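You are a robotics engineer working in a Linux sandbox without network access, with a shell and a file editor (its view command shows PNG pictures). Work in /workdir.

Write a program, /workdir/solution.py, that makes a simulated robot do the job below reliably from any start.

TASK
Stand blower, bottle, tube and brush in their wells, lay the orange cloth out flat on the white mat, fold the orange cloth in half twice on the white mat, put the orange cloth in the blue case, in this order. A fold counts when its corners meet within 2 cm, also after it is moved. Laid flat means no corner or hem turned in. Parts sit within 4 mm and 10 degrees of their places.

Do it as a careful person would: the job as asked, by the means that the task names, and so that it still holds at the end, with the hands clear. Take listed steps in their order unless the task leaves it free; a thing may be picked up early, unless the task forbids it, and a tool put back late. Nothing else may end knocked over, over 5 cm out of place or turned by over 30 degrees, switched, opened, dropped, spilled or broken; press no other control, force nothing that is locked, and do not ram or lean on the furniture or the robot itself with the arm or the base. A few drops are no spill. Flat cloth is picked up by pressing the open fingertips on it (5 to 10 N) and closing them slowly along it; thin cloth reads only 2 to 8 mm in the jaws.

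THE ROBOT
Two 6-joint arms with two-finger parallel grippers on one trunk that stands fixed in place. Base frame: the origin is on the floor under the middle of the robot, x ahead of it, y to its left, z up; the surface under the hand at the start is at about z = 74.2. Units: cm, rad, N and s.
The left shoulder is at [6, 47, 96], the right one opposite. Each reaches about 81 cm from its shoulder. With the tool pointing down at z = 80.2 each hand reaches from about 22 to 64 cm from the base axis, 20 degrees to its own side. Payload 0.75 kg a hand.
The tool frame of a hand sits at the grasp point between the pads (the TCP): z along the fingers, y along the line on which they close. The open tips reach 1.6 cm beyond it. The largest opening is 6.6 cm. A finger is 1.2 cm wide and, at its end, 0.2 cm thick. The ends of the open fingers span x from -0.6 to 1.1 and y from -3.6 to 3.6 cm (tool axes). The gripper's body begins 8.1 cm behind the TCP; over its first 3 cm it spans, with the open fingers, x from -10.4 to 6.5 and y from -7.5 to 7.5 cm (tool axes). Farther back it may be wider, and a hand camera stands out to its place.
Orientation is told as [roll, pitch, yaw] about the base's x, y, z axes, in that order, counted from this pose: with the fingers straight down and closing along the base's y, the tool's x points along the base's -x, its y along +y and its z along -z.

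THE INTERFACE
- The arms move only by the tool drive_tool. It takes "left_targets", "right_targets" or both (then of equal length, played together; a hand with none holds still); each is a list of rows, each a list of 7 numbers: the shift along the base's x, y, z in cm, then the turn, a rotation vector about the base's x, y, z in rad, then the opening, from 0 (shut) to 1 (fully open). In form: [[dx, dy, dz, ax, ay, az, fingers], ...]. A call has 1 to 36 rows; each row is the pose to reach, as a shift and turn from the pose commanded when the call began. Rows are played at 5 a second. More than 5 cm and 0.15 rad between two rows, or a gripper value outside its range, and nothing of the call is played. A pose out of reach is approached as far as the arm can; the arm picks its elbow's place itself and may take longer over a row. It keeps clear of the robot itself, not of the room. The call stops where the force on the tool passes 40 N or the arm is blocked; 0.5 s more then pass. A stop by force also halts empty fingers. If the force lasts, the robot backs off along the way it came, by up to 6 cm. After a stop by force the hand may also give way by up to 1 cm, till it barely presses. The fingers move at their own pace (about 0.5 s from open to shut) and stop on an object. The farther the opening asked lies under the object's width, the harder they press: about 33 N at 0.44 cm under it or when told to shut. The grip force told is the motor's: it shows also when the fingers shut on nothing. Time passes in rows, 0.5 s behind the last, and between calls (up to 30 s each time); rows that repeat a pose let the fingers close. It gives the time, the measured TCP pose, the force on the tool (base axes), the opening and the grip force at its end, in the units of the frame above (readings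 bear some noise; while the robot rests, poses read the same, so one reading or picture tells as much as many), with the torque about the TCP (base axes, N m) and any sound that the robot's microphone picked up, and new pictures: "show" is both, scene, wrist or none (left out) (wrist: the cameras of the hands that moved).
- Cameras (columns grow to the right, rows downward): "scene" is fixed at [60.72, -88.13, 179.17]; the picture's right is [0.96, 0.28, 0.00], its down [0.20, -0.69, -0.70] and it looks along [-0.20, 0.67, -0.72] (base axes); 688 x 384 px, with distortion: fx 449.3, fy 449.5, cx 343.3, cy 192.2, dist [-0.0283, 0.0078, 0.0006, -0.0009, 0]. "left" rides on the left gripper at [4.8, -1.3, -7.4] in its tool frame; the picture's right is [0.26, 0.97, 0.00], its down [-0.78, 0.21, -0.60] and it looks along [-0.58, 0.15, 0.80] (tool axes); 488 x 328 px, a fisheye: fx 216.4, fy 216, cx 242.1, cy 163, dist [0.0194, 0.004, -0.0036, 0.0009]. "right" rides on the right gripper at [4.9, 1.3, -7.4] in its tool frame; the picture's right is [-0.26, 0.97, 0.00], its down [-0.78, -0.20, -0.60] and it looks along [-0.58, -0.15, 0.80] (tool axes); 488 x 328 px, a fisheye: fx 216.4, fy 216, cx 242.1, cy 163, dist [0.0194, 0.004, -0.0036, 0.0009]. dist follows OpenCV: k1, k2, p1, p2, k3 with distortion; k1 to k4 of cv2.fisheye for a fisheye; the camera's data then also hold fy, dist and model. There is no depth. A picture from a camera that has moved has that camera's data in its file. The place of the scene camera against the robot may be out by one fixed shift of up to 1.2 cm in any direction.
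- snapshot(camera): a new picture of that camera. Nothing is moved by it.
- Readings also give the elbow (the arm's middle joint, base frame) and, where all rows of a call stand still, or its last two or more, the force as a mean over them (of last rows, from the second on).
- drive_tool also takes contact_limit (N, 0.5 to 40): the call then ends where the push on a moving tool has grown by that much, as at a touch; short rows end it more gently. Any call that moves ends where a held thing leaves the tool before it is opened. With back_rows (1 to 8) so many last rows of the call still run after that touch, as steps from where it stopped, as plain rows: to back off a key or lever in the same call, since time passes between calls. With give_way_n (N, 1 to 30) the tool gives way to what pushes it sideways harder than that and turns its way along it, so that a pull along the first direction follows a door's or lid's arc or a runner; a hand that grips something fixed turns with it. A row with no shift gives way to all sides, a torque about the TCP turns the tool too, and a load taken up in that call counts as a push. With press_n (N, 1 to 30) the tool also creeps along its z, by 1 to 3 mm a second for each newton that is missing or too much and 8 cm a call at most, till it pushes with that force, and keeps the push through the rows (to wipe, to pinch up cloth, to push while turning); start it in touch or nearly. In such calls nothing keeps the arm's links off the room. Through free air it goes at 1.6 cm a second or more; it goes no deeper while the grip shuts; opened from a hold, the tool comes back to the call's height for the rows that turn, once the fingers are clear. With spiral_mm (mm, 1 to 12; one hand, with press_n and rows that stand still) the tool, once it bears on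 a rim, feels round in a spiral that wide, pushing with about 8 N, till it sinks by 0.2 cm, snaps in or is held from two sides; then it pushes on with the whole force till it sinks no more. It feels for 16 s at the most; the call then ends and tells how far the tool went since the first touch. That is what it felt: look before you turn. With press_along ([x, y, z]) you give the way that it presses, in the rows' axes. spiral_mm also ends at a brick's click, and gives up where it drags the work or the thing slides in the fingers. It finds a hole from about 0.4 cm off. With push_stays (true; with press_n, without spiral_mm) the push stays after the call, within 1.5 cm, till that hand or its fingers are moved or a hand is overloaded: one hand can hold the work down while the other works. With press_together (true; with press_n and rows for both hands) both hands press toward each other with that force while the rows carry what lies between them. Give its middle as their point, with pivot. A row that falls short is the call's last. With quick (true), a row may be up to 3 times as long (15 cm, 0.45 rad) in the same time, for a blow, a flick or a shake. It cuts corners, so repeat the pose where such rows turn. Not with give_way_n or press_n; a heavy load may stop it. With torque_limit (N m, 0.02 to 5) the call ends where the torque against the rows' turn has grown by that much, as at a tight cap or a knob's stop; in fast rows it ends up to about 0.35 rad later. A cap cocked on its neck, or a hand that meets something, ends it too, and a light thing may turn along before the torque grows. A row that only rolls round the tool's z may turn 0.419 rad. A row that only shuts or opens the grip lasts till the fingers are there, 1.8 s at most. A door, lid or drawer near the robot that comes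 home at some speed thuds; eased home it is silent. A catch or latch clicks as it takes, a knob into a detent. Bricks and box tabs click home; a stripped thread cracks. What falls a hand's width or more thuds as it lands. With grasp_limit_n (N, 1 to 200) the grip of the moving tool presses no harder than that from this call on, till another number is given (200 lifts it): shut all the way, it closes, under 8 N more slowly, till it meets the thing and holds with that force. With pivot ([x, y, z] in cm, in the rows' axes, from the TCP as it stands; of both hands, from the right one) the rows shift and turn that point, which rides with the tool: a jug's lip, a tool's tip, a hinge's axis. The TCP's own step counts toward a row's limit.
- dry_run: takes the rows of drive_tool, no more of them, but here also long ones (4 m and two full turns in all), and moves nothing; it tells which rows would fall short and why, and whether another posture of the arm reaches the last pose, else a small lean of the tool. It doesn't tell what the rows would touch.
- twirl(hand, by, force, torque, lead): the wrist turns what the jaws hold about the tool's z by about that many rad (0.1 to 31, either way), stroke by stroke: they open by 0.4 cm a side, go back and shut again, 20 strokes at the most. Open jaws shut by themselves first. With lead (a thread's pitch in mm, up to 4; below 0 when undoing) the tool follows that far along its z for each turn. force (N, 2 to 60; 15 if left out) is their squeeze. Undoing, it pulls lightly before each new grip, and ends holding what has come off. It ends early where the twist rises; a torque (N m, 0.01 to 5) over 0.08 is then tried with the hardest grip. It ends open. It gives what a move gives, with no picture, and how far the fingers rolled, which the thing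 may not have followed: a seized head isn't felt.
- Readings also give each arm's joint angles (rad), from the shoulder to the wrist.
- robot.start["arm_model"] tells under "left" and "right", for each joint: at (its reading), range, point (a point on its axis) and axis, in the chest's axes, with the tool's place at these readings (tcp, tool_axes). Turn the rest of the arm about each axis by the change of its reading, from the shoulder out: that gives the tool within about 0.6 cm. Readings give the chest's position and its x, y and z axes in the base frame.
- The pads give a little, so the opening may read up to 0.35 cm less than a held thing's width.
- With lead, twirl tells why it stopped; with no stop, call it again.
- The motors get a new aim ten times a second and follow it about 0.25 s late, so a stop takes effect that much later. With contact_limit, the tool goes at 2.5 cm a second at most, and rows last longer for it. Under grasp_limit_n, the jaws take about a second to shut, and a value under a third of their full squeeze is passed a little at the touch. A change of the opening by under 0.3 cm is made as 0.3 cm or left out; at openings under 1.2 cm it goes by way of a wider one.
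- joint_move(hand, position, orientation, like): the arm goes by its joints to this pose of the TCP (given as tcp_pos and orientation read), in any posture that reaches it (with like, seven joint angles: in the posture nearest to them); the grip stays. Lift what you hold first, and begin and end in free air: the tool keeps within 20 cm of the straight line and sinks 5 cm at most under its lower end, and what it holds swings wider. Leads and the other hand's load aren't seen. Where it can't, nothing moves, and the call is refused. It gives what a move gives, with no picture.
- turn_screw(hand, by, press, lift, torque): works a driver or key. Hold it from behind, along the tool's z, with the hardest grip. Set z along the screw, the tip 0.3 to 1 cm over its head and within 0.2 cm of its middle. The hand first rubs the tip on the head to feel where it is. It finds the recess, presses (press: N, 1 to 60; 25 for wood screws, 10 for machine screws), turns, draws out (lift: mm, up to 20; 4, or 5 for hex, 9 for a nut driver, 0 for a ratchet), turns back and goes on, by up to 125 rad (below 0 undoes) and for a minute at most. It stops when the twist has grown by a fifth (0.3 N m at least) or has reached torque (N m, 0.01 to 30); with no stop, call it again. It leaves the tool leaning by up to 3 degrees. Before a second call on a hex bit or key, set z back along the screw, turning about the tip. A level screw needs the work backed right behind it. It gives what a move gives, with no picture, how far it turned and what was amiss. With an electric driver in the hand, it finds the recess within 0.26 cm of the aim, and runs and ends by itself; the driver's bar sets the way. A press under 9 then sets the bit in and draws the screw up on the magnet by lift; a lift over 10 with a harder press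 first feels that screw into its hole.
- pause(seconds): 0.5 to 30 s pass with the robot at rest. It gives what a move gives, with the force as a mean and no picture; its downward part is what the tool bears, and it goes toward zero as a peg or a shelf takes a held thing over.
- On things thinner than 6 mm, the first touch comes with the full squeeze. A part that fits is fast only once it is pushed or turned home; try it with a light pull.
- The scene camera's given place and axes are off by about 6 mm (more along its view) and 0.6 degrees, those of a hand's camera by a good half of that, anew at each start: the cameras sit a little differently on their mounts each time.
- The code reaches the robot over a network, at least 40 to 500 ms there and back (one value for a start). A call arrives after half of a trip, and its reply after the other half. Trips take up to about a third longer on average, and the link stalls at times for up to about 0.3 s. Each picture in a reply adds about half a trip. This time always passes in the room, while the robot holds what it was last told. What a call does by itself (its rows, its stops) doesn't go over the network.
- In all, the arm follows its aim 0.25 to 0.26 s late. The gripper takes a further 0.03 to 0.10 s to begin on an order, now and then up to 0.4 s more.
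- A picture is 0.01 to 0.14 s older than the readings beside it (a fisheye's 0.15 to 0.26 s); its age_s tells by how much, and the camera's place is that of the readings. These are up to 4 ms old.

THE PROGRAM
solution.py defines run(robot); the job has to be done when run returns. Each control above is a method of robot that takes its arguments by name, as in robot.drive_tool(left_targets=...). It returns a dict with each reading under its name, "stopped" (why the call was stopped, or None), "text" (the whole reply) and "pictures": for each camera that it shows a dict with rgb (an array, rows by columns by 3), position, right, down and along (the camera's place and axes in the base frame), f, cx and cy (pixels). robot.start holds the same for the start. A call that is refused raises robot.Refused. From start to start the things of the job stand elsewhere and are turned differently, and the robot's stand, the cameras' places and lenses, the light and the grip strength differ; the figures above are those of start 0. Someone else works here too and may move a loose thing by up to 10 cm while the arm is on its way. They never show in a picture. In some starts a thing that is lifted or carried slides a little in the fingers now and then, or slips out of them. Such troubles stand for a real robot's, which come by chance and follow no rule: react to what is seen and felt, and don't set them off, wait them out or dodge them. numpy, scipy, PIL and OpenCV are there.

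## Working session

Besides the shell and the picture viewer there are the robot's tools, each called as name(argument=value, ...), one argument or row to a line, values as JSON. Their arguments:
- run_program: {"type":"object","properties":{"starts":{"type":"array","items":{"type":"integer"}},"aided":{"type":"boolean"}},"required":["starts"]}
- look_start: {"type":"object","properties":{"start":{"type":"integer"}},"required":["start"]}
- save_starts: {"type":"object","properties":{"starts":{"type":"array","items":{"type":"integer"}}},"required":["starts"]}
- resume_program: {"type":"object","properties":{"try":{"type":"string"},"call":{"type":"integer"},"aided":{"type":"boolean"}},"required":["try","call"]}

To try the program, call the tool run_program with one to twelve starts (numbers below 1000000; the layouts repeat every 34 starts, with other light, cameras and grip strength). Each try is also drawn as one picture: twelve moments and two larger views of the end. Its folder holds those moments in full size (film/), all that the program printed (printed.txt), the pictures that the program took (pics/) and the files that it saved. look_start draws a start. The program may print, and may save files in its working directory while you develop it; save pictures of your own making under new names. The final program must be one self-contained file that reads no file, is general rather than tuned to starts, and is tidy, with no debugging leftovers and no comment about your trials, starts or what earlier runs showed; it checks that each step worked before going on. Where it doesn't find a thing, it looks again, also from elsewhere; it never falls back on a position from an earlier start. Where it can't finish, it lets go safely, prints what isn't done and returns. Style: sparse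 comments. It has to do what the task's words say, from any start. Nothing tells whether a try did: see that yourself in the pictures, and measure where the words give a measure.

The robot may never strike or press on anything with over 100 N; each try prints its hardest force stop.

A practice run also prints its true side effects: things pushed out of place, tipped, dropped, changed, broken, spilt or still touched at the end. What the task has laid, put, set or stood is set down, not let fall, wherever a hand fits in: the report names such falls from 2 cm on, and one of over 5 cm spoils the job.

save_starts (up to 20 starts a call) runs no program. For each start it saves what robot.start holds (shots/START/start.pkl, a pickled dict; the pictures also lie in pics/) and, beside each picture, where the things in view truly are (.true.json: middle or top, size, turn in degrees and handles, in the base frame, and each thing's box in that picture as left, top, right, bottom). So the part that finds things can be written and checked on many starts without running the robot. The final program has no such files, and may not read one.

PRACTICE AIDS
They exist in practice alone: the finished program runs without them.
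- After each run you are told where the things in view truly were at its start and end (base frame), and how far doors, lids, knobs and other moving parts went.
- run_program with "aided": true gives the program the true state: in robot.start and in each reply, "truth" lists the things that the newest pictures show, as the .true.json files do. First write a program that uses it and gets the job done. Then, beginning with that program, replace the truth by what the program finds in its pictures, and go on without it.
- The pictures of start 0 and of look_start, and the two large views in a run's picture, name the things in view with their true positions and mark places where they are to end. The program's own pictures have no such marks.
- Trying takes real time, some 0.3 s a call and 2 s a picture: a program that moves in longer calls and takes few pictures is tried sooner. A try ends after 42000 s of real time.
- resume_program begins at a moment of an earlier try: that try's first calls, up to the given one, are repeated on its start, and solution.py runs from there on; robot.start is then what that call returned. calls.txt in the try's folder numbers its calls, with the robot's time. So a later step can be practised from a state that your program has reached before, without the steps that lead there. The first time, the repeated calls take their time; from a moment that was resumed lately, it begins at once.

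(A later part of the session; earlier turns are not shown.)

```bash
cd /workdir && sed -n 290,545p src/f_cloth.py
```

```text
        for way in sorted(vertex.ways, key=lambda way: -way @ toward, reverse=self.misses % 2 == 1):
            inward = np.cross(UP, way) * np.sign(cross(vertex.outward, way))
            point = vertex.point + (width / 2 + 0.7 + 1.3 / np.tan(np.clip(vertex.angle, 0.7, 1.8))) * way + 1.3 * inward
            grips += [Grip(point, bearing(way) + flip, width, width / 2 * way) for flip in (0, np.pi)]
        for skew in np.arange(1, 13) * np.pi / 6 + np.pi / 3:
            grips.append(Grip(vertex.point - 3.4 * vertex.outward, bearing(vertex.outward) + skew, 5.2))
        for rank, grip in enumerate(grips):
            grip.rank = min(rank // 2, 3)
            if outline.depth(grip.point)[0] > 0.6 and self.case.gap(grip.point) > 4 and self.can_take(arm, grip):
                yield grip

    @staticmethod
    def twist(arm, point, closing):
        return wrap(closing - np.pi / 2 - bearing(point - arm.shoulder))

    def turns_freely(self, arm, grip, stations):
        """Whether the wrist can follow to these (point, turn)."""
        start = self.twist(arm, grip.point, grip.closing) + bearing(grip.point - arm.shoulder)
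        return all(abs(start + turn - bearing(point - arm.shoulder)) < 2.65 for point, turn in [(grip.point, 0)] + stations)

    def drape(self, outline, vertex):
        """The left hand hangs the cloth by one corner and draws it out across the mat; gives whether it could."""
        arm = self.left
        end = next((p for y in np.arange(-11, 10) if norm(((p := self.mat.point(-6, y)) - arm.shoulder)[:2]) < 66), self.mat.point(-6, 10))
        start = self.mat.point(-6, min(self.mat.local(end)[1] + 55, 47))
        turn = wrap(self.mat.yaw - np.pi / 2 - bearing(vertex.outward))
        for grip, turn in itertools.product(self.corner_grips(arm, outline, vertex, -vertex.outward), (turn, turn - 2 * np.pi * np.sign(turn))):
            early = turn - np.clip(turn, -1, 1)
            if self.turns_freely(arm, grip, [(start, early), (end, turn)]):
                break
        else:
            return False
        log("drape", outline.vertices.index(vertex), grip.rank, self.mat.local(grip.point), grip.closing, turn)  #D
        self.hover({arm: grip})
        self.pinch({arm: grip})
        early, late, way = grip.closing + early, grip.closing + turn, unit(end - start)
        self.draw({arm: [(grip.point + 12 * UP, grip.closing), (start + 42 * UP, early)]}, step=2.5)
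        self.cloth_at = end - 17 * way
        self.draw({arm: [(start + 4 * way + 36 * UP, early), (start + 22 * way + 25 * UP, late),
                         (end - 7 * way + 4 * UP, late), (end + 0.6 * UP, late)]})
        self.unpinch({arm: grip})
        return True

    def lay_plan(self, outline, a, b):
        """How the left hand takes vertex a and the right hand b, or None."""
        line = b.point - a.point
        turn = wrap(self.mat.yaw - np.pi / 2 - bearing(line))
        if abs(turn) > 1.9:
            return None
        way = -np.sign(cross(line, outline.centre - a.point))
        options, turns = [], {}
        for arm, vertex in zip(self.arms, (a, b)):
            turns[arm] = turn + np.clip(wrap(self.mat.yaw + np.arctan2(arm.side, way) - bearing(vertex.outward) - turn), -1.2, 1.2)
            stations = [(self.mat.point(x, 11 * arm.side), turns[arm]) for x in (-20, 15)]
            options.append([grip for grip in self.corner_grips(arm, outline, vertex, arm.side * line) if self.turns_freely(arm, grip, stations)][:4])
        hangs = [Hang(self.mat, dict(zip(self.arms, grips)), turns, way) for grips in itertools.product(*options)]
        return min([hang for hang in hangs if hang.gap() > 1.5], default=None,
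                   key=lambda hang: sum(grip.rank for grip in hang.grips.values()) - 0.1 * min(hang.gap(), 8))

    def lay(self, hang, taut):
        """Swings the cloth out and lays it down. The hands come down inwards, which keeps the held corners from turning
        under, and then open on the mat while they draw the hem straight."""
        def along(*places, **options):
            self.draw({arm: [hang.at(*place)[arm] for place in places] for arm in self.arms}, **options)

        grips, way, across = hang.grips, hang.way, self.mat.R[:, 1]
        self.hover(grips)
        self.pinch(grips)
        self.cloth_at = self.mat.centre
        along(*[(0, z, share) for z, share in RAISING])
        while hang.half < 17 and not taut:
            hang.half += 0.6
            along((0, 33), step=0.5)
            reached, pull = (self.left.tip - self.right.tip) @ across / 2, (self.right.force - self.left.force) @ across / 2
            log("   pull", hang.half, reached, pull)  #D
            if pull > 9 or (pull > 3 and reached < hang.half - 0.25):
                hang.half = reached - 0.5
                break
        near, far = max(STAND_X + 4.5 - self.mat.centre[0], -28), min(66.5 - self.mat.centre[0], FAR_WALL - 9)
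        end = min(self.mat.local(self.flat_place())[0] + 15 * way, far - 1)
        hang.keep_off(self.obstacles(), end)
        self.held_line = self.mat.point(end, hang.aside)
        along((end - 7 * way, 31.5), rest=4)
        swing = [hang.poses(np.clip(end - back * way, near, far), z) for back, z in SWING]
        self.follow({arm: [poses[arm] for poses in swing] for arm in grips}, rest=0, quick=True)
        along((end - 2 * way, 4), (end, 2.8))
        hang.half -= np.clip((arms_gap(hang.poses(end, 0)) - 1) / 2, 0, 2)
        along((end, 0.6), step=0.8)
        self.land(grips, 2)
        self.bear_down({arm: [(5 * share * arm.side * across, min(1, 1.5 * share) * grip.width / FULL_OPEN)
                              for share in np.r_[np.linspace(0.1, 1, 10), 1]] for arm, grip in grips.items()}, 2, grasp_limit_n=200)
        self.lift_off(grips)

    def haul(self, outline):
        """Lifts the cloth by any place that a hand can take and brings it to the mat."""
        inside = outline.grid.xy[::14, ::14][outline.mask[::14, ::14]]
        places = sorted(at_height(inside, MAT_Z), key=lambda place: norm(place - outline.centre))
        for place, arm, swing in itertools.product(places, self.arms, (0, 0.7, -0.7, 1.4, -1.4)):
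            grip = Grip(place, bearing(place - arm.shoulder) + np.pi / 2 + swing, 5.0)
            if outline.depth(place)[0] > 2 and self.can_take(arm, grip) and hand_gap(grip.pose, grip.width, self.case.spheres()) > 0.5:
                log("haul", arm.name, place)  #D
                self.hover({arm: grip})
                self.pinch({arm: grip}, press=7)
                self.draw({arm: [(place + 32 * UP, grip.closing)]})
                return self.drop_safely()
        raise Trouble("the cloth is out of reach")

    def flat_place(self):
        return self.mat.point(*np.clip((42.5, 6) - self.mat.centre[:2], (-2.5, -2), (2, 0)))

    def square_up(self, outline):
        """On its own side, each hand draws the corner that leads the way to where the flat cloth belongs."""
        starts = outline.centre + 0.8 * (outline.quad() - outline.centre)
        goals = self.flat_place() + 0.41 * SIDE * np.array([(-1, -1, 0), (1, -1, 0), (1, 1, 0), (-1, 1, 0)]) @ self.mat.R.T
        self.strokes[4] += 1
        leading = {arm: far if (goals - starts)[[near, far], 0].sum() > 0 else near for arm, near, far in ((self.left, 3, 2), (self.right, 0, 1))}
        self.shove({arm: np.linspace(starts[i], goals[i], 12) + inset * unit(outline.centre - starts[i]) for arm, i in leading.items()}
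                   for inset in (0, 2, 4))

    def short_hem(self, outline):
        """The side that most needs smoothing, or None."""
        dents = outline.dents()[0]
        short = (28.6, 28.7, 28.7, 29.3) - outline.sides() + max(815 - outline.area, 0) / 40 - (0.4, 0.9, 0.4, 1.2) * self.strokes[:4]
        need = (short > 0) | (np.maximum(dents, np.roll(dents, -1)) > 1.7) & (self.strokes[:4] == 0)
        return next((side for side in (1, 3, 0, 2) if need[side] and self.strokes[side] < 2), None)

    def smooth(self, outline):
        """Both hands stroke a hem that lies short out to its corners."""
        side, corners = self.short_hem(outline), outline.quad()
        side = V.pop("side", side)  #D
        self.strokes[side] += 1
        ends = corners[list(((0, 1), (2, 1), (2, 3), (3, 0))[side])]
        middle, inward = ends.mean(0), np.cross(UP, unit(corners[side - 3] - corners[side]))
        options = []
        for arm, way in zip(self.arms, unit(ends - middle)):
            tracks = (middle + np.linspace((SIDE / 2 - 5.4) * way + inward, SIDE / 2 * way, 9) + inset * inward - short * way
                      for short, inset in sorted(itertools.product((0, 3.5, 7), (1, 2.5, 4, 6)), key=sum) if inset < 5 or outline.sides()[side] < 27.6)
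            options.append(list(itertools.islice((track for track in tracks if any(self.fingertips(arm, track))), 3)))
        log("  stroke", side, [o and ((o[0][0] - middle) @ inward, norm(o[0][0] - middle)) for o in options])  #D
        try:
            self.shove((dict(zip(self.arms, pair)) for pair in itertools.product(*options)), relax=True)
        except OutOfReach:
            self.strokes[side] = 9

    def rises_from(self, sights):
        """How high corners stand. Each hand looks low across the cloth from its spot, so a raised tip shows beyond its place."""
        poses = {arm: self.viewpoint(arm, spot, 14, bearing(corner - spot) - bearing(spot - arm.shoulder), 0.22, 0.2)
                 for arm, (spot, corner) in sights.items()}
        if None in poses.values():
            return np.zeros(len(sights))
        self.move({arm: [pose] for arm, pose in poses.items()}, dict.fromkeys(poses, 1.0), step=3, rest=2)
        rises = []
        for arm, (_, corner) in sights.items():
            view, grid = self.look(arm), Grid(corner, 6, 0.1)
            cloth = grid.xy[is_orange(grid.draw(view, view.colours(), MAT_Z + 0.1))] - corner[:2]
            ray = corner - view.p
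            way = unit(ray[:2])
            rises.append(np.max(cloth[np.abs(cross(way, cloth)) < 1.3] @ way, initial=0) * -ray[2] / norm(ray[:2]))
            rise_note(self, view, corner, rises[-1])  #D
        return np.array(rises)

    def has_curls(self, outline):
        """Whether a corner of the flat cloth stands up or is turned in."""
        corners = outline.corners()
        for right, left in ((1, 2), (0, 3)):
            self.rises[[right, left]] = self.rises_from({self.left: (corners[2:].mean(0), corners[right]),
                                                         self.right: (corners[:2].mean(0), corners[left])})
        self.move({arm: [arm.raised(arm.pose, 8)] for arm in self.arms}, step=3)
        log("  blunt", -outline.depth(corners))  #D
        return self.rises.max() > CURL or outline.depth(corners).min() < -BLUNT

    def handiest(self, arm, grips):
        """Of these grips, the one within reach that twists the wrist least."""
        grips = [grip for grip in grips if self.can_take(arm, grip) and self.turns_freely(arm, grip, [])]
        return min(grips, key=lambda grip: abs(self.twist(arm, grip.point, grip.closing)), default=None)

    def iron(self, arm, outline, corner):
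        """One finger holds the cloth down while the other strokes this corner's tip out."""
        outward, length = unit(corner - outline.centre), np.clip(0.2 - 2 * outline.depth(corner)[0], 2.2, 5)
        grip = self.handiest(arm, [Grip(corner - (length + 0.3) * outward, bearing(sense * outward), 0.01, slope=0.05 * sense) for sense in (1, -1)])
        if grip:
            self.hover({arm: grip})
            self.touch_down({arm: grip}, 5, 0.4)
            self.bear_down({arm: [(share * length / 2 * outward, share * length / FULL_OPEN) for share in np.r_[np.linspace(0.2, 1, 5), 1, 1]]},
                           5, grasp_limit_n=200)
            self.lift_off([arm])
        tell(self, "ironed" if grip else "no iron"); near(self, "ironed", arm)  #D

    def crimp(self, arm, corner, way, inward):
        """A pinch along the hem bends a corner down that would spring up again if it were only pressed flat."""
        a, b, w, d = V["crimp"].pop(0) if V.get("crimp") else (2, 0.8, 3.6, 1.8)
        grip = self.handiest(arm, [Grip(corner + a * way + b * inward, bearing(sense * way), w, d * way) for sense in (1, -1)])
        if grip:
            self.hover({arm: grip})
            self.pinch({arm: grip}, thickness=-1)
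            near(self, "crimped", arm)  #D
            self.unpinch({arm: grip})
        tell(self, "crimped" if grip else "no crimp"); near(self, "after", arm)  #D

    def uncurl(self, outline):
        corners = outline.corners()
        self.strokes[5] += 1
        self.strokes[:4] = np.minimum(self.strokes[:4], 1)
        for index, (arm, corner) in enumerate(zip((self.right, self.right, self.left, self.left), corners)):
            if self.rises[index] > 2 * CURL or outline.depth(corner)[0] < -BLUNT:
                self.iron(arm, outline, corner)
            if self.rises[index] > CURL:
                self.crimp(arm, corner, *unit(corners[[3 - index, index ^ 1]] - corner))

    def was_held(self, a, b):
        return norm((a.point + b.point) / 2 - self.held_line) < 4.5

    def pair_score(self, outline, a, b):
        """How much is to be gained by holding two vertices, and whether they are seen to be the ends of a straight hem."""
        line = b.point - a.point
        apart = norm(line)
        in_line = min(max(way @ line for way in a.ways), -min(way @ line for way in b.ways)) > 0.96 * apart
        hem = in_line and abs(apart - SIDE) < 2
        depths = cross(unit(line), outline.grid.xy[outline.mask] - a.point[:2])
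        beyond = np.mean(depths > 0)
        score = (a.score + 0.15) * (b.score + 0.15) * np.exp(-abs(apart - SIDE) / 15 - min(beyond, 1 - beyond) / 0.25)
        if hem:
            # the swing opens what is turned in at the far end, but not along the sides
            filled = np.sum(np.abs(depths) < 24) * outline.grid.step**2 / (24 * SIDE)
            score *= 3 + 6 * min(filled, 1) ** 10
        if apart > SIDE + 2 and outline.area > 380:
            score *= 0.25
        if abs(line @ self.mat.R[:, 1]) > 0.7 * apart:
            score *= 0.3**self.stale
        if self.was_held(a, b) and outline.area < 540:
            score *= 0.2**self.repeats
        return score * (1 if beyond > 0.5 else 2), hem

    def turn_over(self, outline):
        """A corner that is turned under can only be stroked out once it lies on top."""
        self.spread_once(outline, over=True)

    def spread_once(self, outline, over=False):
        self.strokes = np.zeros(6)
        couples = [(a, b) for a, b in itertools.permutations(outline.vertices, 2) if norm(a.point - b.point) > 15 and outline.area > 260]
        for (score, hem), a, b in sorted([(self.pair_score(outline, a, b), a, b) for a, b in couples], key=lambda option: -option[0][0]):
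            hang = self.lay_plan(outline, a, b)
            if hang:
                log("lay", outline.vertices.index(a), outline.vertices.index(b), score, hem, [g.rank for g in hang.grips.values()], hang.skew, hang.way, self.stale)  #D
                if over:
                    hang.way = -hang.way
                repeats = 1 + self.repeats * self.was_held(a, b)
                self.lay(hang, hem)
                self.repeats = repeats
                self.stale = self.stale + 1 if outline.area > 540 and abs(hang.skew) < 0.8 else 0
                return
        vertices = outline.vertices if self.case.gap(outline.centre) > 0 else []
        for vertex in sorted(vertices, key=lambda v: -(v.score + 0.2) * norm(v.point - outline.centre) ** 2):
            if self.drape(outline, vertex):
                return
        self.haul(outline)
```

```bash
cd /workdir && cat q2.py; grep -n "def viewpoint" -A32 src/d_items.py; cat src/e_outline.py | sed -n 1,142p
```

```text
def iron1(c,arm,p,out,inside,width,slope,press):
    gs=[Grip(p-inside*out,bearing(s*out),0.01,out,slope=s*slope) for s in (1,-1)]
    grips={arm:min([g for g in gs if c.can_take(arm,g)],key=lambda g:abs(c.twist(arm,g.point,g.closing)))}
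    c.wary=False; c.hover(grips); c.touch_down(grips,press,0.4); tell(c,'T on'); near(c,'on',arm)
    c.bear_down({a:[(s*width/2*g.drift,s*width/FULL_OPEN) for s in (.2,.4,.6,.8,1,1,1)] for a,g in grips.items()},press,grasp_limit_n=200); tell(c,'T open'); near(c,'open',arm)
    c.lift_off(grips); tell(c,'T off'); near(c,'off',arm)
def crimp1(c,arm,p,way,inward,along,inset,width,press,stop):
    gs=[Grip(p+along*way+inset*inward,bearing(s*way),width,(width-stop)/2*way) for s in (1,-1)]
    g=min([g for g in gs if c.can_take(arm,g)],key=lambda g:abs(c.twist(arm,g.point,g.closing))); grips={arm:g}
    c.wary=False; c.hover(grips); c.touch_down(grips,press,0.4); tell(c,'T on'); near(c,'on',arm)
    sh=np.r_[np.linspace(0,1,7)[1:],1,1]
    c.bear_down({arm:[(s*g.drift,(width+s*(stop-width))/FULL_OPEN) for s in sh]},press,grasp_limit_n=15); tell(c,'T shut'); near(c,'shut',arm)
    c.bear_down({arm:[(-s*g.drift,(stop-s*(stop-width))/FULL_OPEN) for s in sh]},press,grasp_limit_n=200); tell(c,'T open'); near(c,'open',arm)
    c.lift_off(grips); tell(c,'T off'); near(c,'off',arm)
def run(robot):
    V.update(popq()); log('SEEN 0 VARIANT',V); e=Exp(robot,'/workdir/runs/%s/packed'%V['state'])
    def body(c):
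        c.cloth_at=np.array([46,2,MAT_Z])
        for kind,*a in V['do']:
            o=c.see_cloth(27); q=o.corners(); tell(c,'T start'); log('T',kind,a,o.sides(),o.dents()[0])
            if kind=='iron': iron1(c,c.left,q[2],unit(q[2]-o.centre),*a)
            elif kind=='along': iron1(c,c.left,q[2]+(a[1],a[2],0),heading(a[0]),*a[3:])
            elif kind=='gape': c.gapes(o)
            elif kind=='low':
                ims=[]
                for s,b,H,d in a:
                    arm=c.arms[s]; p=q[2]; pose=c.viewpoint(arm,p,H,b-bearing(p-arm.shoulder),d/H,0.4); log('T low',s,b,H,d,pose is not None)
                    if pose is None: continue
                    c.take_turn(arm); c.go(arm,arm.raised(pose,8),pose,grip=1.0,step=3,rest=2); v=c.look(arm); c.go(arm,arm.raised(pose,8),step=3)
                    rise_note(c,v,p,0); u=v.project(p).ravel(); h=7*216/d; S=200/h
                    im=cv2.warpAffine(v.rgb,np.array([[-S,0,S*(u[0]+h)],[0,-S,S*(u[1]+h*.82)]]),(400,328),flags=cv2.INTER_CUBIC)
                    for w in v.project(cc(c)): cv2.circle(im,(int(S*(u[0]+h-w[0])),int(S*(u[1]+h*.82-w[1]))),2,(0,0,255),-1)
                    ims.append(np.hstack([v.rgb[::-1,::-1],im]))
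                sheet(ims,'sheet.png',2,1)
            else:
                w=unit(q[1]-q[2]),unit(q[3]-q[2]); crimp1(c,c.left,q[2],w[a[0]],w[1-a[0]],*a[1:])
        o=c.see_cloth(27); tell(c,'T end'); log('T',o.sides(),o.dents()[0])
    record(e.c,robot,body)
45:    def viewpoint(self, arm, target, height, swing=0.0, back=0.25, dip=0.42):
46-        """A pose from which the target shows well clear of the fingers, or None."""
47-        yaw = bearing(target - arm.shoulder) + swing
48-        for back in np.arange(back, max(back + 0.05, 1.6), 0.1):
49-            R = attitude(yaw, max(np.arctan(back) - dip, -0.15))
50-            pose = at_height(target - back * height * heading(yaw), TABLE_Z + height) - R @ arm.mount[0], R
51-            if arm.reaches(pose) and self.room(pose) > 1:
52-                return pose
53-        return None
54-
55-    def look_at(self, arm, target, height=27.0, swing=0.0):
56-        pose = self.viewpoint(arm, target, height, swing)
57-        if pose is None:
58-            return None
59-        self.take_turn(arm)
60-        self.rise(arm)
61-        self.go(arm, pose, grip=1.0, step=3.5, rest=2)
62-        return self.look(arm)
63-
64-    def lookouts(self, last=None):
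65-        """Pictures of the place where a thing was last, then of the whole table."""
66-        places = [] if last is None else [(last, 27, 0.5), (last, 27, -0.5)]
67-        places += [(self.mat.point(x, y), 36, swing) for x, y, swing in (
68-            (12, 34, 0), (8, 24, 0.6), (12, 44, -0.6), (-10, 40, 0), (0, 0, 0), (0, -30, 0), (15, -15, 0.5), (-12, -48, 0))]
69-        for target, height, swing in places:
70-            view = self.look_at(min(self.arms, key=lambda arm: norm(target - arm.shoulder) + 14 * arm.side), target, height, swing)
71-            if view:
72-                yield view
73-
74-    def note_heap(self, view):
75-        grid = Grid(self.mat.point(0, 30), (24, 30), 1.0)
76-        cloth = ndimage.binary_opening(likeness(grid.draw(view, view.colours(), TABLE_Z + 2))[..., ORANGE] > 0.5, np.ones((4, 4)))
77-        if cloth.sum() > 60:


# ---------------------------------------------------------------- seeing cloth

SIDE = 29.8
# after no, one and two folds: least and most area, shortest and longest sides, deepest dent
SHAPES = ((805, 920, (27.5, 31.5), 1.2),
          (390, 470, ([13.2, 13.2, 28, 28], [15.9, 15.9, 31, 31]), 1.3),
          (180, 245, (12.8, 16.1), 1.5))


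def is_orange(rgb):
    red, green, blue = np.moveaxis(rgb, -1, 0)
    clipped = red > 238
    return np.maximum(red - green, clipped * (red - blue)) > 0.085 * (rgb.sum(-1) + 20)


class Vertex:
    """A place where the outline turns sharply; it may be a corner of the cloth or only the end of a fold."""

    def __init__(self, outline, index):
        self.index = index
        self.point = outline.at(index)
        self.ways, self.runs, lines, bends = [], [], [], []
        for sense in (1, -1):
            points = outline.at(index + sense * np.arange(3, 14))
            way = np.linalg.svd(points - points.mean(0))[2][0]
            way *= np.sign(way @ (points[-1] - points[0]))
            self.ways.append(way)
            lines.append(points.mean(0))
            bends.append(np.abs(cross(way, points - points.mean(0))).max())
            self.runs.append(outline.straight_run(index, sense))
        self.angle = np.arccos(np.clip(self.ways[0] @ self.ways[1], -1, 1))
        self.outward = -unit(self.ways[0] + self.ways[1])
        tip = lines[0] + self.ways[0] * cross(lines[1] - lines[0], self.ways[1]) / (cross(*self.ways) + 1e-6)
        self.blunt, self.bend = norm(tip - self.point), max(bends)
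        self.score = np.exp(-((self.angle - np.pi / 2) / 0.3) ** 2 - (self.blunt / 0.8) ** 2 - (self.bend / 0.25) ** 2)


class Outline:
    """The outline of the cloth on the table, counterclockwise, as some pictures agree on it."""

    STEP = 0.25

    def __init__(self, views, centre):
        self.views = views
        self.grid = Grid(centre, 42, 0.14)
        cloth, bare = np.any([self.cover(view) for view in views], 0)
        mask = cv2.morphologyEx((cloth & ~bare).astype(np.uint8), cv2.MORPH_CLOSE, np.ones((3, 3)))
        contours = cv2.findContours(mask, cv2.RETR_EXTERNAL, cv2.CHAIN_APPROX_NONE)[0]
        self.area = max(map(cv2.contourArea, contours), default=0) * self.grid.step**2
        if self.area < 50:
            raise Lost("the cloth is not in sight")
        contour = max(contours, key=cv2.contourArea)
        self.mask = cv2.drawContours(np.zeros_like(mask), [contour], -1, 1, -1) > 0
        self.centre = at_height(self.grid.xy[self.mask].mean(0), MAT_Z)
        self.unseen = at_height(self.grid.xy[ndimage.binary_dilation(self.mask, iterations=2) & ~cloth & ~bare], MAT_Z)
        self.whole = len(self.unseen) < 25
        points = ndimage.gaussian_filter1d(self.grid.origin + self.grid.step * contour[:, 0, ::-1], 1.2, axis=0, mode="wrap")
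        if cross(points, np.roll(points, -1, 0)).sum() < 0:
            points = points[::-1]
        length = np.r_[0, np.cumsum(norm(np.diff(points, axis=0)))]
        self.points = at_height(np.c_[[np.interp(np.arange(0, length[-1], self.STEP), length, c) for c in points.T]].T, MAT_Z)
        ahead, behind = (unit(np.roll(self.points, shift, 0) - self.points) for shift in (-7, 7))
        sharpness = np.where(cross(ahead, behind) > 0, (ahead * behind).sum(1), -1)
        peaks = (sharpness > -0.8) & (sharpness == ndimage.maximum_filter1d(sharpness, 13, mode="wrap"))
        self.vertices = [Vertex(self, index) for index in np.flatnonzero(peaks)]

    def cover(self, view):
        """Where the picture shows cloth, and where it shows that there is none."""
        rgb = self.grid.draw(view, view.colours(), MAT_Z + 0.1)
        orange = is_orange(rgb)
        return orange, ~orange & ((rgb.max(-1) > 85) | (greenness(rgb) > 0.06))

    def moved_in(self, view):
        return np.sum(ndimage.binary_erosion(self.mask, iterations=9) & self.cover(view)[1]) * self.grid.step**2 > 14

    def at(self, index):
        return self.points[index % len(self.points)]

    def straight_run(self, index, sense):
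        """For how many steps from this point on the outline stays about straight."""
        points = self.at(index + sense * np.arange(int(SIDE / self.STEP) + 4))
        for count in range(8, len(points), 2):
            chord = points[count] - points[0]
            if np.abs(cross(unit(chord), points[:count] - points[0])).max() > 0.3 + 0.03 * norm(chord):
                break
        return count - 2

    def depth(self, points):
        """How far points lie inside the outline."""
        contour = self.points[:, :2].astype(np.float32)
        return np.array([cv2.pointPolygonTest(contour, (float(x), float(y)), True) for x, y, _ in np.atleast_2d(points)])

    def quad(self, yaw=0.0):
        """Where straight lines fitted to the four sides meet, counterclockwise from the near right."""
        corners = at_height(cv2.boxPoints(cv2.minAreaRect(self.points[:, :2].astype(np.float32))), MAT_Z)
        middle = corners.mean(0)
        corners = np.array(sorted(corners, key=lambda corner: wrap(bearing(corner - middle) - yaw)))
        for _ in range(2):
            lines = []
            for a, b in zip(corners, np.roll(corners, -1, 0)):
                share, inside = (self.points - a) @ (b - a) / norm(b - a) ** 2, cross(unit(b - a), self.points - a)
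                near = self.points[(np.abs(share - 0.5) < 0.42) & (inside < 4)]
                if len(near) < 8:
                    return corners
                fit = cv2.fitLine(near[:, :2].astype(np.float32), cv2.DIST_L1, 0, 0.01, 0.01).ravel()
                lines.append((at_height(fit[2:], MAT_Z), at_height(fit[:2], 0.0)))
            corners = np.array([p + u * cross(q - p, v) / (cross(u, v) + 1e-6) for (p, u), (q, v) in zip(lines[-1:] + lines, lines)])
        return corners

    def corners(self):
        """As quad, but told by the outline close to each corner."""
        quad, corners = self.quad(), []
        for corner, *neighbours in zip(quad, np.roll(quad, 1, 0), np.roll(quad, -1, 0)):
            near = self.points[norm(self.points - corner) < 3.5] - corner
            corners.append(corner + sum(np.percentile(near @ way, 80) * way for way in unit(corner - np.array(neighbours))))
        return np.array(corners)

    def sides(self):
        """The lengths of the right, far, left and near side."""
        return norm(np.roll(self.quad(), -1, 0) - self.quad())

    def yaw(self):
        near_right, far_right, far_left, near_left = self.quad()
        return bearing(far_right + far_left - near_right - near_left)

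    def long_bearing(self):
        """The bearing of the long sides, between ahead to the right and back to the left."""
        return (self.yaw() + np.pi / 2 * (np.argmax(self.sides()) % 2) + np.pi / 4) % np.pi - np.pi / 4

    def dents(self):
        """How far the outline falls short of its four corners, and of its sides at the most."""
        corners = self.quad()
        along = np.vstack([np.linspace(a, b, 21)[2:-2] for a, b in zip(corners, np.roll(corners, -1, 0))])
        return -self.depth(corners), -self.depth(along).min()

    def is_folded(self, times):
        """Whether this is the outline of the whole cloth, a half or a quarter of it, with nothing turned in or standing out."""
        least, most, (short, long), dent = SHAPES[times]
        sides, (corners, along) = np.sort(self.sides()), self.dents()
        return least < self.area < most and corners.max() < dent and along < dent + 0.3 and np.all(sides > short) and np.all(sides < long)
```

```bash
cd /workdir && ls runs/279_start123 && grep -n "def rise_note" -A12 dev.py && grep "^T\|T low\|rise" runs/279_start123/printed.txt runs/279_start123/log.txt 2>/dev/null | head -30; python3 - <<'E'
exec(open('/workdir/lib.py').read())
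import pickle
d=pickle.load(open('/workdir/runs/279_start123/rises.pkl','rb'))
print(type(d),len(d))
for r in d: print(type(r), r.keys() if hasattr(r,'keys') else [type(x) for x in r])
E
```

```text
calls.txt
film
film.png
log.txt
note00.pkl
pics
printed.txt
rises.pkl
shots.pkl
solution.py
489:def rise_note(c,view,corner,rise):
490-    t=cc(c) if truth(c,'cloth') else None; z=[] if t is None else (t-corner)[norm(t-corner)<5]
491-    log('RISE',c.mat.local(corner),float(rise),'true',*z); RISES.append(dict(view=view,corner=corner,own=z)); dump(RISES,'rises')
492-RISES=[]
493-def close_note(c,o,folds):
494-    if folds!=2 or not 170<o.area<270: return
495-    inside=c.in_case(o); q=o.quad(); arm=c.right if inside else c.left
496-    p=at_height(cc(c).mean(0),MAT_Z) if truth(c,'cloth') else q[2]; views=[]
497-    for swing in (0.5,-0.5):
498-        pose=c.viewpoint(arm,p,16 if inside else 13,swing,0.15,0.2)
499-        if pose is None: continue
500-        c.take_turn(arm); c.go(arm,arm.raised(pose,3),pose,grip=1.0,step=3,rest=2); views.append(c.look(arm))
501-    c.rise(arm)
runs/279_start123/log.txt:T low [[1, 0.78, 7.5, 30], [0, -0.78, 6, 22], [0, -0.78, 5, 14], [0, -0.3, 6, 24]] [14.67 14.3  15.36 14.78] [0.81 0.58 0.5  0.49]
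runs/279_start123/log.txt:T low 1 0.78 7.5 30 True
runs/279_start123/log.txt:T low 0 -0.78 6 22 True
runs/279_start123/log.txt:T low 0 -0.78 5 14 True
runs/279_start123/log.txt:T low 0 -0.3 6 24 True
<class 'list'> 3
<class 'dict'> dict_keys(['view', 'corner', 'own'])
<class 'dict'> dict_keys(['view', 'corner', 'own'])
<class 'dict'> dict_keys(['view', 'corner', 'own'])
```

```bash
cd /workdir && cat > t48.py <<'E'
import sys,pickle
exec(open('/workdir/lib.py').read())
rows=[]
for f in sys.argv[1:]:
  for r in pickle.load(open('/workdir/runs/%s/rises.pkl'%f,'rb')):
    v,p=r['view'],r['corner']; d=norm(p-v.p); u=v.project(p).ravel(); h=7*216/d; S=200/h
    print(np.round(v.p-p,1), np.round(r['own'],2).tolist())
    im=cv2.warpAffine(v.rgb,np.array([[-S,0,S*(u[0]+h)],[0,-S,S*(u[1]+h*.82)]]),(400,328),flags=cv2.INTER_CUBIC)
    for w in v.project(p+r['own']): cv2.circle(im,(int(S*(u[0]+h-w[0])),int(S*(u[1]+h*.82-w[1]))),2,(0,0,255),-1)
    rows.append(np.hstack([v.rgb[::-1,::-1],im]))
cv2.imwrite('v/a.png',np.vstack(rows)[...,::-1])
E
python3 t48.py 279_start123
```

```text
Traceback (most recent call last):
  File "/workdir/t48.py", line 6, in <module>
    v,p=r['view'],r['corner']; d=norm(p-v.p); u=v.project(p).ravel(); h=7*216/d; S=200/h
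                                        ^^^
AttributeError: 'dict' object has no attribute 'p'
```

View /workdir/v/a.png

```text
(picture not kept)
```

```bash
cd /workdir && grep -n "^def " dev.py | tr '\n' ' ' ; grep -n "def dump" -B1 -A14 dev.py; head -12 t46.py
```

```text
5:def state_of(c): 12:def plain(o): 17:def unplain(o): 25:def dump(o,name): pickle.dump(plain(o),open(name+'.pkl','wb')) 26:def load(name): return unplain(pickle.load(open(name if name.endswith('.pkl') else name+'.pkl','rb'))) 27:def checkpoint(c,name): 29:def restore(cls,robot,name): 41:def truth(c,name): 43:def sheet(ims,name,cols=3,scale=1): 52:def log(*a): 54:def ct(c): 73:def pinch(c,goals,width=4.0,force=4,z=MAT_Z,hover=6,rows=6): 87:def held(c,x,z,half,turn,y=0): 90:def run2(c,*ws,**k): return c.trace({a:[w[a] for w in ws] for a in c.arms},**k) 91:def forces(c): return c.reading['left_contact_force'],c.reading['right_contact_force'] 92:def lay(e,near=-15.5): 106:def reach_pinch(c,a,p,yaw): 110:def pinch2(c,goals,force=4,z=MAT_Z,rows=7,keep=1.0): 131:def overview(e,tag=''): 134:def slope(a): return np.degrees(a.pose[1][2,1]) 135:def press(c,arms,rows,force): 137:def pinch3(c,a,p,cl,w,force=4,bias=0,fix=True,rows=7): 152:def unpinch(c,a,w,force=3): 155:def tr(c,item,foot): 160:def record(cls,robot,body): 189:def overlay(v,it,f,axis=UP,h=None,size=380): 198:def note(c,o): 204:def draw_note(n,k=0,size=420,half=27,o=None,label=''): 216:def snap(c,tag,*arms): 224:def HOOK(*a): pass 225:def zoom(c,tag,p,half=60): 229:def lay_exp(robot,variants,far=1,name='029_start3'): 246:def pairs(c): 249:def seen(c,h=37): 251:def trial(c,arm,point,closing,w,press,rows=6,drift=np.zeros(3),squeeze=200,lift=3,tag='',lean=np.zeros(3),undo=True): 264:def close(c,arm,p,tag,swings=(0,),h=13): 271:def stroke(c,lines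,press=2,closing=None,w=0.0,rate=.6): 282:def corners_log(c,tag): 284:def cc(c): 286:def eye(c,arm,p,yaw,dist=9,h=3.5,lean=.75): 289:def edge_trial(c,arm,edge,inward,f,slope,press=5,gap=1.0,lift=7,flip=False,lean=np.zeros(3),squeeze=200): 297:def prows(c,arm,poses,grips,press=None): 304:def finger_pose(point,R,sign,w): 307:def grip_trial(c,arm,kind,edge,inward,flip,idx,f=4,slope=.05,press=5,lift=7,push=3): 332:def left_end(c): o=cc(c); return at_height([o[[1,2],0].max()+2,o[[1,2],1].max()],MAT_Z),np.array([0,-1,0.]),True,[1,2] 333:def right_hem(c): o=cc(c); return at_height([o[[0,3],0].min(),o[[0,3],1].max()+2],MAT_Z),np.array([1,0,0.]),False,[0,3] 334:def rel(c,tag): 338:def big(c,tag,arm): 340:def snap(c,tag,*arms): 345:def two(c,o,hem=2.0,fold=1.2,lean=.45,flip=0,end=1.0,press=9,back=.5,shift=0,low=2.0): 361:def one(c,o,hem=3.0,shift=0,press=9,top=16,end=-13.5,start=4): 372:def tiny(c,tag,arm,n=8): 374:def stages(c,arm,point,closing,w=6.5,press=9,rows=2,drift=0,marks=(5.5,4.5,3.5,2.5,1.3,0),slope=0,tag=''): 386:def popq(): 390:def gather(c,arm,g,press,stop,rise,rows=5): 402:def topview(c,arm,p,tag,n=8): 405:def wide(c,tag,arm,n=6): 407:def snap(c,tag,*arms): 413:def side(c,arm,p,tag,yaw=-np.pi/2,n=6,dist=6,h=4): 418:def hands(c,tag,n=6): 422:def top(c,tag,h=37,half=20): 424:def glide(c,routes,grips=None,step=1.5,rest=1,**k): 433:def relu(c,tag,u): 437:def tell(c,tag): 441:def corner_note(c,view,grid,p): 447:def held_truly(c): 450:def near(c,tag,a): 454:def staged(c,G,press,sq,marks=(.65,.35,0),rows=3,arms=None): 465:def trail(a,F,g,w,way,pitch=0): 470:def corners_of(o): 476:def held_log(c): 479:def peek(c,arm,p,yaw,h=9,back=1.5,tag=''): 489:def rise_note(c,view,corner,rise): 493:def close_note(c,o,folds): 24-    return o
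25:def dump(o,name): pickle.dump(plain(o),open(name+'.pkl','wb'))
26-def load(name): return unplain(pickle.load(open(name if name.endswith('.pkl') else name+'.pkl','rb')))
27-def checkpoint(c,name):
28-    dump(state_of(c),name); print('CHECKPOINT',name,'t',c.reading['t'],flush=True)
29-def restore(cls,robot,name):
30-    d,a,rd=load(name)
31-    c=object.__new__(cls); c.__dict__.update(d); c.robot=robot
32-    c.reading={**rd,**(robot.start if robot else {})}
33-    c.arms=[]
34-    for x in a:
35-        arm=object.__new__(Arm); arm.__dict__.update(x); arm.rig=c; arm.sightings=[]; arm.finger_edges=None; c.arms.append(arm)
36-    c.arms=tuple(c.arms); c.left,c.right=c.arms
37-    c.packed=[i for i in c.items if i.name in d.get('npacked',[p.name for p in d.get('packed',[])])]; c.holder=c.outline=None; c.pinches=np.zeros(4); c.cloth_state='x'
38-    if len(c.packed)==4: c.heap=c.heap[:0]
39-    if c.case and len(c.case.place)==3: c.case=Case(*c.case.place)
from lib import *
import sys
ims=[]
for f in sys.argv[1:]:
    n=load(f); o=Outline(n['views'],n['centre'])
    for v in n['views'][:2]:
        g=Grid(o.centre,19,.08); im=np.nan_to_num(g.draw(v,v.rgb.astype(np.float32),MAT_Z+.1)).clip(0,255)
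        im=(im+2.5*(cv2.GaussianBlur(im,(0,0),1.5)-cv2.GaussianBlur(im,(0,0),14))).clip(0,255).astype(np.uint8)
        for q in n['own'] if n['own'] is not None else []: cv2.circle(im,tuple(int(x) for x in g.cell(q)[::-1]),3,(0,0,255),-1)
        ims.append(im[::-1,::-1].copy())
sheet(ims,'v/a.png',4,0.9)
```

```bash
cd /workdir && sed -i "s#pickle.load(open('/workdir/runs/%s/rises.pkl'%f,'rb'))#load('/workdir/runs/%s/rises.pkl'%f)#" t48.py && python3 t48.py 279_start123
```

```text
[-22.1 -21.8   7.7] [[-0.18, 0.0, 0.2], [-0.98, 0.1, 0.1], [-0.58, -0.4, 0.1], [-1.28, -1.5, 1.8]]
[-15.7  16.    5.7] [[-0.18, 0.0, 0.2], [-0.98, 0.1, 0.1], [-0.58, -0.4, 0.1], [-1.28, -1.5, 1.8]]
[-9.8 10.1  4.8] [[-0.18, 0.0, 0.2], [-0.98, 0.1, 0.1], [-0.58, -0.4, 0.1], [-1.28, -1.5, 1.8]]
```

View /workdir/v/a.png

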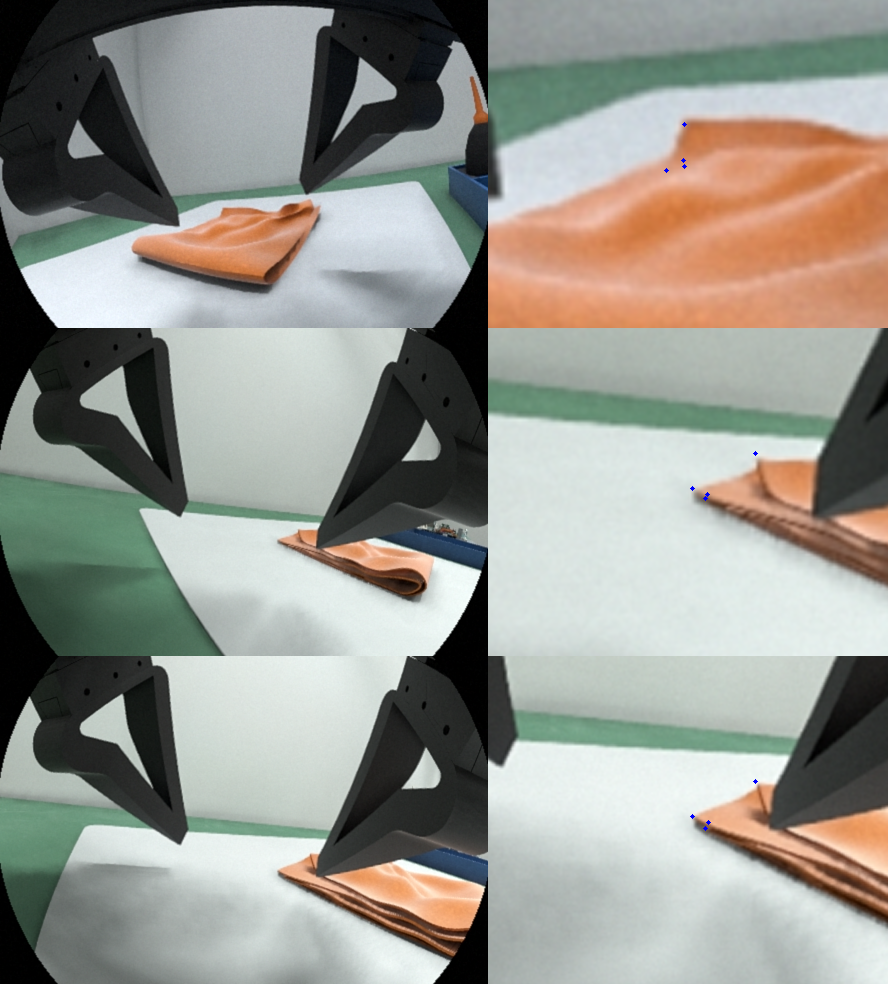

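```bash
cd /workdir && cp -r src src_bak22 && cat ed.py && cat > p1.py <<'E'
from ed import *
cut('f_cloth','    def rises_from(self','        self.move({arm: [pose] for arm, pose in poses.items()}, dict.fromkeys(poses, 1.0), step=3, rest=2)','''    def rises_from(self, poses, corners):
        """How high corners stand. Each hand looks low across the cloth, so a raised tip shows beyond its place."""
        if None in poses.values():
            return np.zeros(len(poses))
''')
sub('f_cloth','        for arm, (_, corner) in sights.items():\n','        for arm, corner in zip(poses, corners):\n')
cut('f_cloth','        for right, left in ((1, 2), (0, 3)):','        self.move({arm: [arm.raised(arm.pose, 8)] for arm in self.arms}, step=3)','''        spots = corners[2:].mean(0), corners[:2].mean(0)
        for pair in ([1, 2], [0, 3]):
            poses = {arm: self.viewpoint(arm, spot, 14, bearing(corner - spot) - bearing(spot - arm.shoulder), 0.22, 0.2)
                     for arm, spot, corner in zip(self.arms, spots, corners[pair])}
            self.rises[pair] = self.rises_from(poses, corners[pair])
''')
cut('f_cloth','    def iron(self','    def was_held','''    def iron(self, arm, tip, way, length, press):
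        """One finger holds the cloth down while the other strokes this way, up to the tip."""
        grip = self.handiest(arm, [Grip(tip - (length + 0.3) * way, bearing(sense * way), 0.01, slope=0.25 / press * sense) for sense in (1, -1)])
        if grip:
            self.hover({arm: grip})
            self.touch_down({arm: grip}, press, 0.4)
            self.bear_down({arm: [(share * length / 2 * way, share * length / FULL_OPEN) for share in np.r_[np.linspace(0.2, 1, 5), 1, 1]]},
                           press, grasp_limit_n=200)
            self.lift_off([arm])
        tell(self, "ironed" if grip else "no iron"); near(self, "ironed", arm)  #D

    def crimp(self, arm, corner, way, inward):
        """A pinch along the hem bends a corner down that would spring up again if it were only pressed flat."""
        grip = self.handiest(arm, [Grip(corner + 2 * way + 0.7 * inward, bearing(sense * way), 3.6, 1.8 * way) for sense in (1, -1)])
        if grip:
            self.hover({arm: grip})
            self.pinch({arm: grip}, thickness=-1)
            near(self, "crimped", arm)  #D
            self.unpinch({arm: grip})
        tell(self, "crimped" if grip else "no crimp"); near(self, "after", arm)  #D

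    def uncurl(self, outline):
        """Standing corners are crimped along one hem, the next time along the other, and at last only ironed."""
        corners, earlier = outline.corners(), int(self.strokes[5])
        self.strokes[5] += 1
        self.strokes[:4] = np.minimum(self.strokes[:4], 1)
        for index, (arm, corner) in enumerate(zip((self.right, self.right, self.left, self.left), corners)):
            depth = outline.depth(corner)[0]
            if self.rises[index] > (2, 2, 1)[earlier] * CURL or depth < -BLUNT:
                self.iron(arm, corner, unit(corner - outline.centre), np.clip(0.2 - 2 * depth, 2.2, 5), 5)
            if self.rises[index] > CURL and earlier < 2:
                self.crimp(arm, corner, *unit(corners[np.roll((3 - index, index ^ 1), earlier)] - corner))

''')
sub('g_fold','V.get("middle", 1.5)','1.5')
sub('g_fold','* across - 3.5 * way, across','* across - 3.15 * way, across')
cut('g_fold','    def gapes(self','    def unfold','''    def gapes(self, outline):
        """Whether the uppermost of the quarter's four loose corners stands too far above the others."""
        arm, corner = self.right, outline.corners()[2]
        pose = self.viewpoint(arm, corner, 7.5, bearing(corner - outline.centre) - bearing(corner - arm.shoulder), 4, 0.4)
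        self.take_turn(arm)
        rise = self.rises_from({arm: pose}, [corner])[0]
        self.go(arm, arm.raised(arm.pose, 8), step=3)
        return rise > 0.8 + 0.25 * self.creased + 0.1 * self.refolds

    def iron_stack(self, outline):
        quarter, self.creased = Folded(outline), True
        self.iron(self.left, quarter.far_left - 1.2 * quarter.way, quarter.across, 4.2, 8)

''')
sub('e_outline','def is_folded(self, times):','def is_folded(self, times, scale=1.0):')
sub('e_outline','sides, (corners, along) = np.sort(self.sides()), self.dents()','sides, (corners, along) = np.sort(self.sides()) / scale, self.dents()')
sub('e_outline','least < self.area < most','least < self.area / scale**2 < most')
sub('h_job','self.in_case(outline) and outline.is_folded(2)','self.in_case(outline) and outline.is_folded(2, 1.04)')
cut('h_job','            step, after = (self.spread_once','                step(outline)','''            try:
                step, after = (self.spread_once, 0) if stuck else self.next_step(outline, folds)
                log("STEP", step.__name__)  #D
                folds, stuck = min(folds, after), False
                self.cloth_state = ("not laid flat, folded or in the case", "not folded twice or in the case", "not in the case")[folds]
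''')
sub('h_job','ROUNDS = 45','ROUNDS = 100')
E
python3 p1.py && sed -i 's/^ROUNDS=44/ROUNDS=56/' full.py && ./build.sh full.py && sed -n 45,75p src/h_job.py && grep -n "def rises_from" -A18 src/f_cloth.py; grep -n "def raised" -A12 src/a_core.py; grep -n "def move" -A40 src/a_core.py
```

```text
def path(f): return '/workdir/'+(f if f.endswith('.py') else f'src/{f}.py')
def sub(f,a,b,n=1):
    f=path(f); s=open(f).read(); assert s.count(a)==n,(f,a,s.count(a)); open(f,'w').write(s.replace(a,b))
def cut(f,a,b,new):
    f=path(f); s=open(f).read(); i=s.index(a); j=s.index(b,i) if b else len(s); open(f,'w').write(s[:i]+new+s[j:])
            if on_mat and outline.is_folded(0):
                return self.first_fold, 1
            if dent > 1.5:
                return self.turn_over, 0
        return self.spread_once, 0

    def pack_cloth(self):
        """Where a step has gone wrong it is tried again, or the cloth is spread anew."""
        folds, stuck = 0, False
        folds = V.get("folds", 0)  #D
        for _ in range(ROUNDS):
            if folds == 2:
                self.park(self.left)
                self.locate_case()
            outline = self.see_cloth(37 - 5 * folds)
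            log("   shape", folds, outline.sides(), *outline.dents(), "CALL", self.ncalls); rel(self, "   true")  #D
            if folds == 2 and self.in_case(outline) and outline.is_folded(2, 1.04):
                self.cloth_state = None
                return
            try:
                step, after = (self.spread_once, 0) if stuck else self.next_step(outline, folds)
                log("STEP", step.__name__)  #D
                folds, stuck = min(folds, after), False
                self.cloth_state = ("not laid flat, folded or in the case", "not folded twice or in the case", "not in the case")[folds]
                step(outline)
                folds = after
            except (Lost, OutOfReach) as trouble:
                log("LOST", repr(trouble), traceback.format_exc()[-300:] if isinstance(trouble, OutOfReach) else "")  #D
                stuck = isinstance(trouble, OutOfReach)
                self.drop_safely()
        raise Trouble("the cloth does not come right")
434:    def rises_from(self, poses, corners):
435-        """How high corners stand. Each hand looks low across the cloth, so a raised tip shows beyond its place."""
436-        if None in poses.values():
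437-            return np.zeros(len(poses))
438-        self.move({arm: [pose] for arm, pose in poses.items()}, dict.fromkeys(poses, 1.0), step=3, rest=2)
439-        rises = []
440-        for arm, corner in zip(poses, corners):
441-            view, grid = self.look(arm), Grid(corner, 6, 0.1)
442-            cloth = grid.xy[is_orange(grid.draw(view, view.colours(), MAT_Z + 0.1))] - corner[:2]
443-            ray = corner - view.p
444-            way = unit(ray[:2])
445-            rises.append(np.max(cloth[np.abs(cross(way, cloth)) < 1.3] @ way, initial=0) * -ray[2] / norm(ray[:2]))
446-            rise_note(self, view, corner, rises[-1])  #D
447-        return np.array(rises)
448-
449-    def has_curls(self, outline):
450-        """Whether a corner of the flat cloth stands up or is turned in."""
451-        corners = outline.corners()
452-        spots = corners[2:].mean(0), corners[:2].mean(0)
447:    def raised(self, pose, height):
448-        """The pose lifted, and drawn in as far as the reach needs."""
449-        p, R = pose[0] + max(height, 0) * UP, pose[1]
450-        return p - max(0, self.reach((p, R)) - EASY_REACH) * heading(bearing(p - self.shoulder)), R
451-
452-    def reaches(self, *poses):
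453-        """Whether these poses keep the elbow and the wrist bent."""
454-        return all(self.reach(pose) < EASY_REACH + 0.8 and (q := self.inverse(*pose)) is not None and q[4] > 0.17 for pose in poses)
455-
456-    def camera(self, p, R, errors=None):
457-        e = self.errors if errors is None else errors
458-        return p + R @ (self.mount[0] + e[13:16]), R @ rot(e[16:19]) @ self.mount[1]
459-
621:    def move(self, routes, grips=None, step=2.5, rest=1, **options):
622-        """Sweeps each arm through its list of poses, all in step."""
623-        def rows_for(arm, leg):
624-            poses = arm.sweep(*routes[arm][leg:leg + 2], np.linspace(0, 1, 7))
625-            return 6 * max(max(norm(b[0] - a[0]) / step, norm(rotvec(b[1] @ a[1].T)) / min(0.1, 0.06 * step))
626-                           for a, b in zip(poses, poses[1:]))
627-
628-        routes = {arm: [arm.pose] + list(route) for arm, route in routes.items()}
629-        paths = {arm: [] for arm in routes}
630-        for leg in range(len(next(iter(routes.values()))) - 1):
631-            shares = np.linspace(0, 1, int(max(rows_for(arm, leg) for arm in routes)) + 2)[1:]
632-            for arm, route in routes.items():
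633-                paths[arm] += arm.sweep(*route[leg:leg + 2], shares)
634-        return self.follow(paths, grips, rest, **options)
635-
636-    def trace(self, routes, grips=None, step=2.0, rest=1, leans=None, **options):
637-        """Moves the fingertips through lists of (point, bearing of closing), all in step."""
638-        nodes, leans = {}, {**dict.fromkeys(routes, np.zeros(3)), **(leans or {})}
639-        for arm, route in routes.items():
640-            closing = route[0][1] + wrap(arm.closing - route[0][1])
641-            nodes[arm] = np.array([[*arm.tip, closing]] + [[*point, angle] for point, angle in route])
642-        misfit = {arm: rotvec(arm.pose[1] @ arm.hand(n[0, :3], n[0, 3], leans[arm])[1].T) for arm, n in nodes.items()}
643-        rows = np.max([np.maximum(norm(np.diff(n[:, :3], axis=0)) / step, np.abs(np.diff(n[:, 3])) / 0.09)
644-                       for n in nodes.values()], axis=0)
645-        rows[0] = max(rows[0], max(norm(m) for m in misfit.values()) / 0.08, 1)
646-        marks = np.r_[0, np.cumsum(rows)]
647-        times = np.linspace(0, marks[-1], int(marks[-1]) + 2)[1:]
648-        paths = {arm: [] for arm in routes}
649-        for arm, n in nodes.items():
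650-            for time in times:
651-                node = np.array([np.interp(time, marks, column) for column in n.T])
652-                R = rot(misfit[arm] * max(0, 1 - time / marks[1])) @ arm.hand(node[:3], node[3], leans[arm])[1]
653-                paths[arm].append((node[:3] - R @ TIP, R))
654-        return self.follow(paths, grips, rest, **options)
655-
656-    def go(self, arm, *poses, grip=None, **options):
657-        return self.move({arm: poses}, None if grip is None else {arm: grip}, **options)
658-
659-    def lower(self, arm, pose, heights, **options):
660-        """Comes down towards a pose in stages, each of which corrects what friction left of the last."""
661-        for height in heights:
```

```bash
cd /workdir && grep -n "def gap" -B1 -A5 src/c_things.py && cat > p1.py <<'E'
from ed import *
cut('h_job','            if folds == 2 and self.in_case','            try:','''            if folds == 2 and self.case.gap(outline.centre) < 6:
                if self.in_case(outline) and outline.is_folded(2, 1.04):
                    self.cloth_state = None
                    return
                folds = 0
''')
E
python3 p1.py && ./build.sh rest.py && echo '[{"state":"246_start123","rounds":3,"folds":2},{"state":"246_start123","rounds":7,"folds":0}]' > queue.json
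```

```text
161-
162:    def gap(self, points):
163-        """How far points lie outside the case, seen from above."""
164-        x, y, _ = np.moveaxis(self.local(points), -1, 0)
165-        return np.maximum(np.maximum(-x, np.abs(y)) - self.HALF, x - self.END) - 0.3
166-
167-    def spheres(self):
```

resume_program(
  try="255_start123",
  call=493,
  aided=true,
)

```text
start 123: the program ran to its end; ended at 977 s after 57 calls; force stops 0; side effects: none; picture: runs/280_start123/film.png
truly, at the start (base frame, cm): black air blower middle [61.5, 33.7, 79.4], turned 133.0 degrees; white spray bottle middle [49.8, 50.3, 79.1], turned 11.0 degrees; yellow swab tube middle [67.4, 51.4, 78.2], turned -104.0 degrees; red keyboard brush middle [46.3, 30.7, 78.6], turned -72.0 degrees; orange cloth middle [31.7, 43.4, 76.2], its own corners [[27.8, 40.1, 74.1], [35.9, 35.2, 74.1], [26.0, 38.7, 76.8], [36.1, 55.6, 74.1]], 20% lying open; white mat top [43.5, 6.0, 74.2], turned -90.0 degrees; blue case top [37.0, -27.5, 74.4], turned -90.0 degrees; blue case middle [40.2, -27.5, 75.5], turned -90.0 degrees
truly, at the end (base frame, cm): black air blower middle [51.7, -19.4, 79.8], turned 48.0 degrees; white spray bottle middle [51.5, -25.8, 79.5], turned -66.0 degrees; yellow swab tube middle [51.5, -31.2, 78.6], turned -160.0 degrees; red keyboard brush middle [51.5, -36.2, 79.0], turned -92.0 degrees; orange cloth middle [37.5, -27.9, 74.9], its own corners [[31.6, -19.8, 75.0], [31.4, -20.2, 74.6], [31.7, -20.1, 74.5], [32.5, -20.6, 76.1]], 26% lying open; white mat top [43.5, 6.0, 74.2], turned -90.0 degrees; blue case top [37.0, -27.5, 74.4], turned -90.0 degrees; blue case middle [40.2, -27.5, 75.5], turned -90.0 degrees; silver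 upright middle [33.5, -75.0, 77.0], turned -90.0 degrees
```

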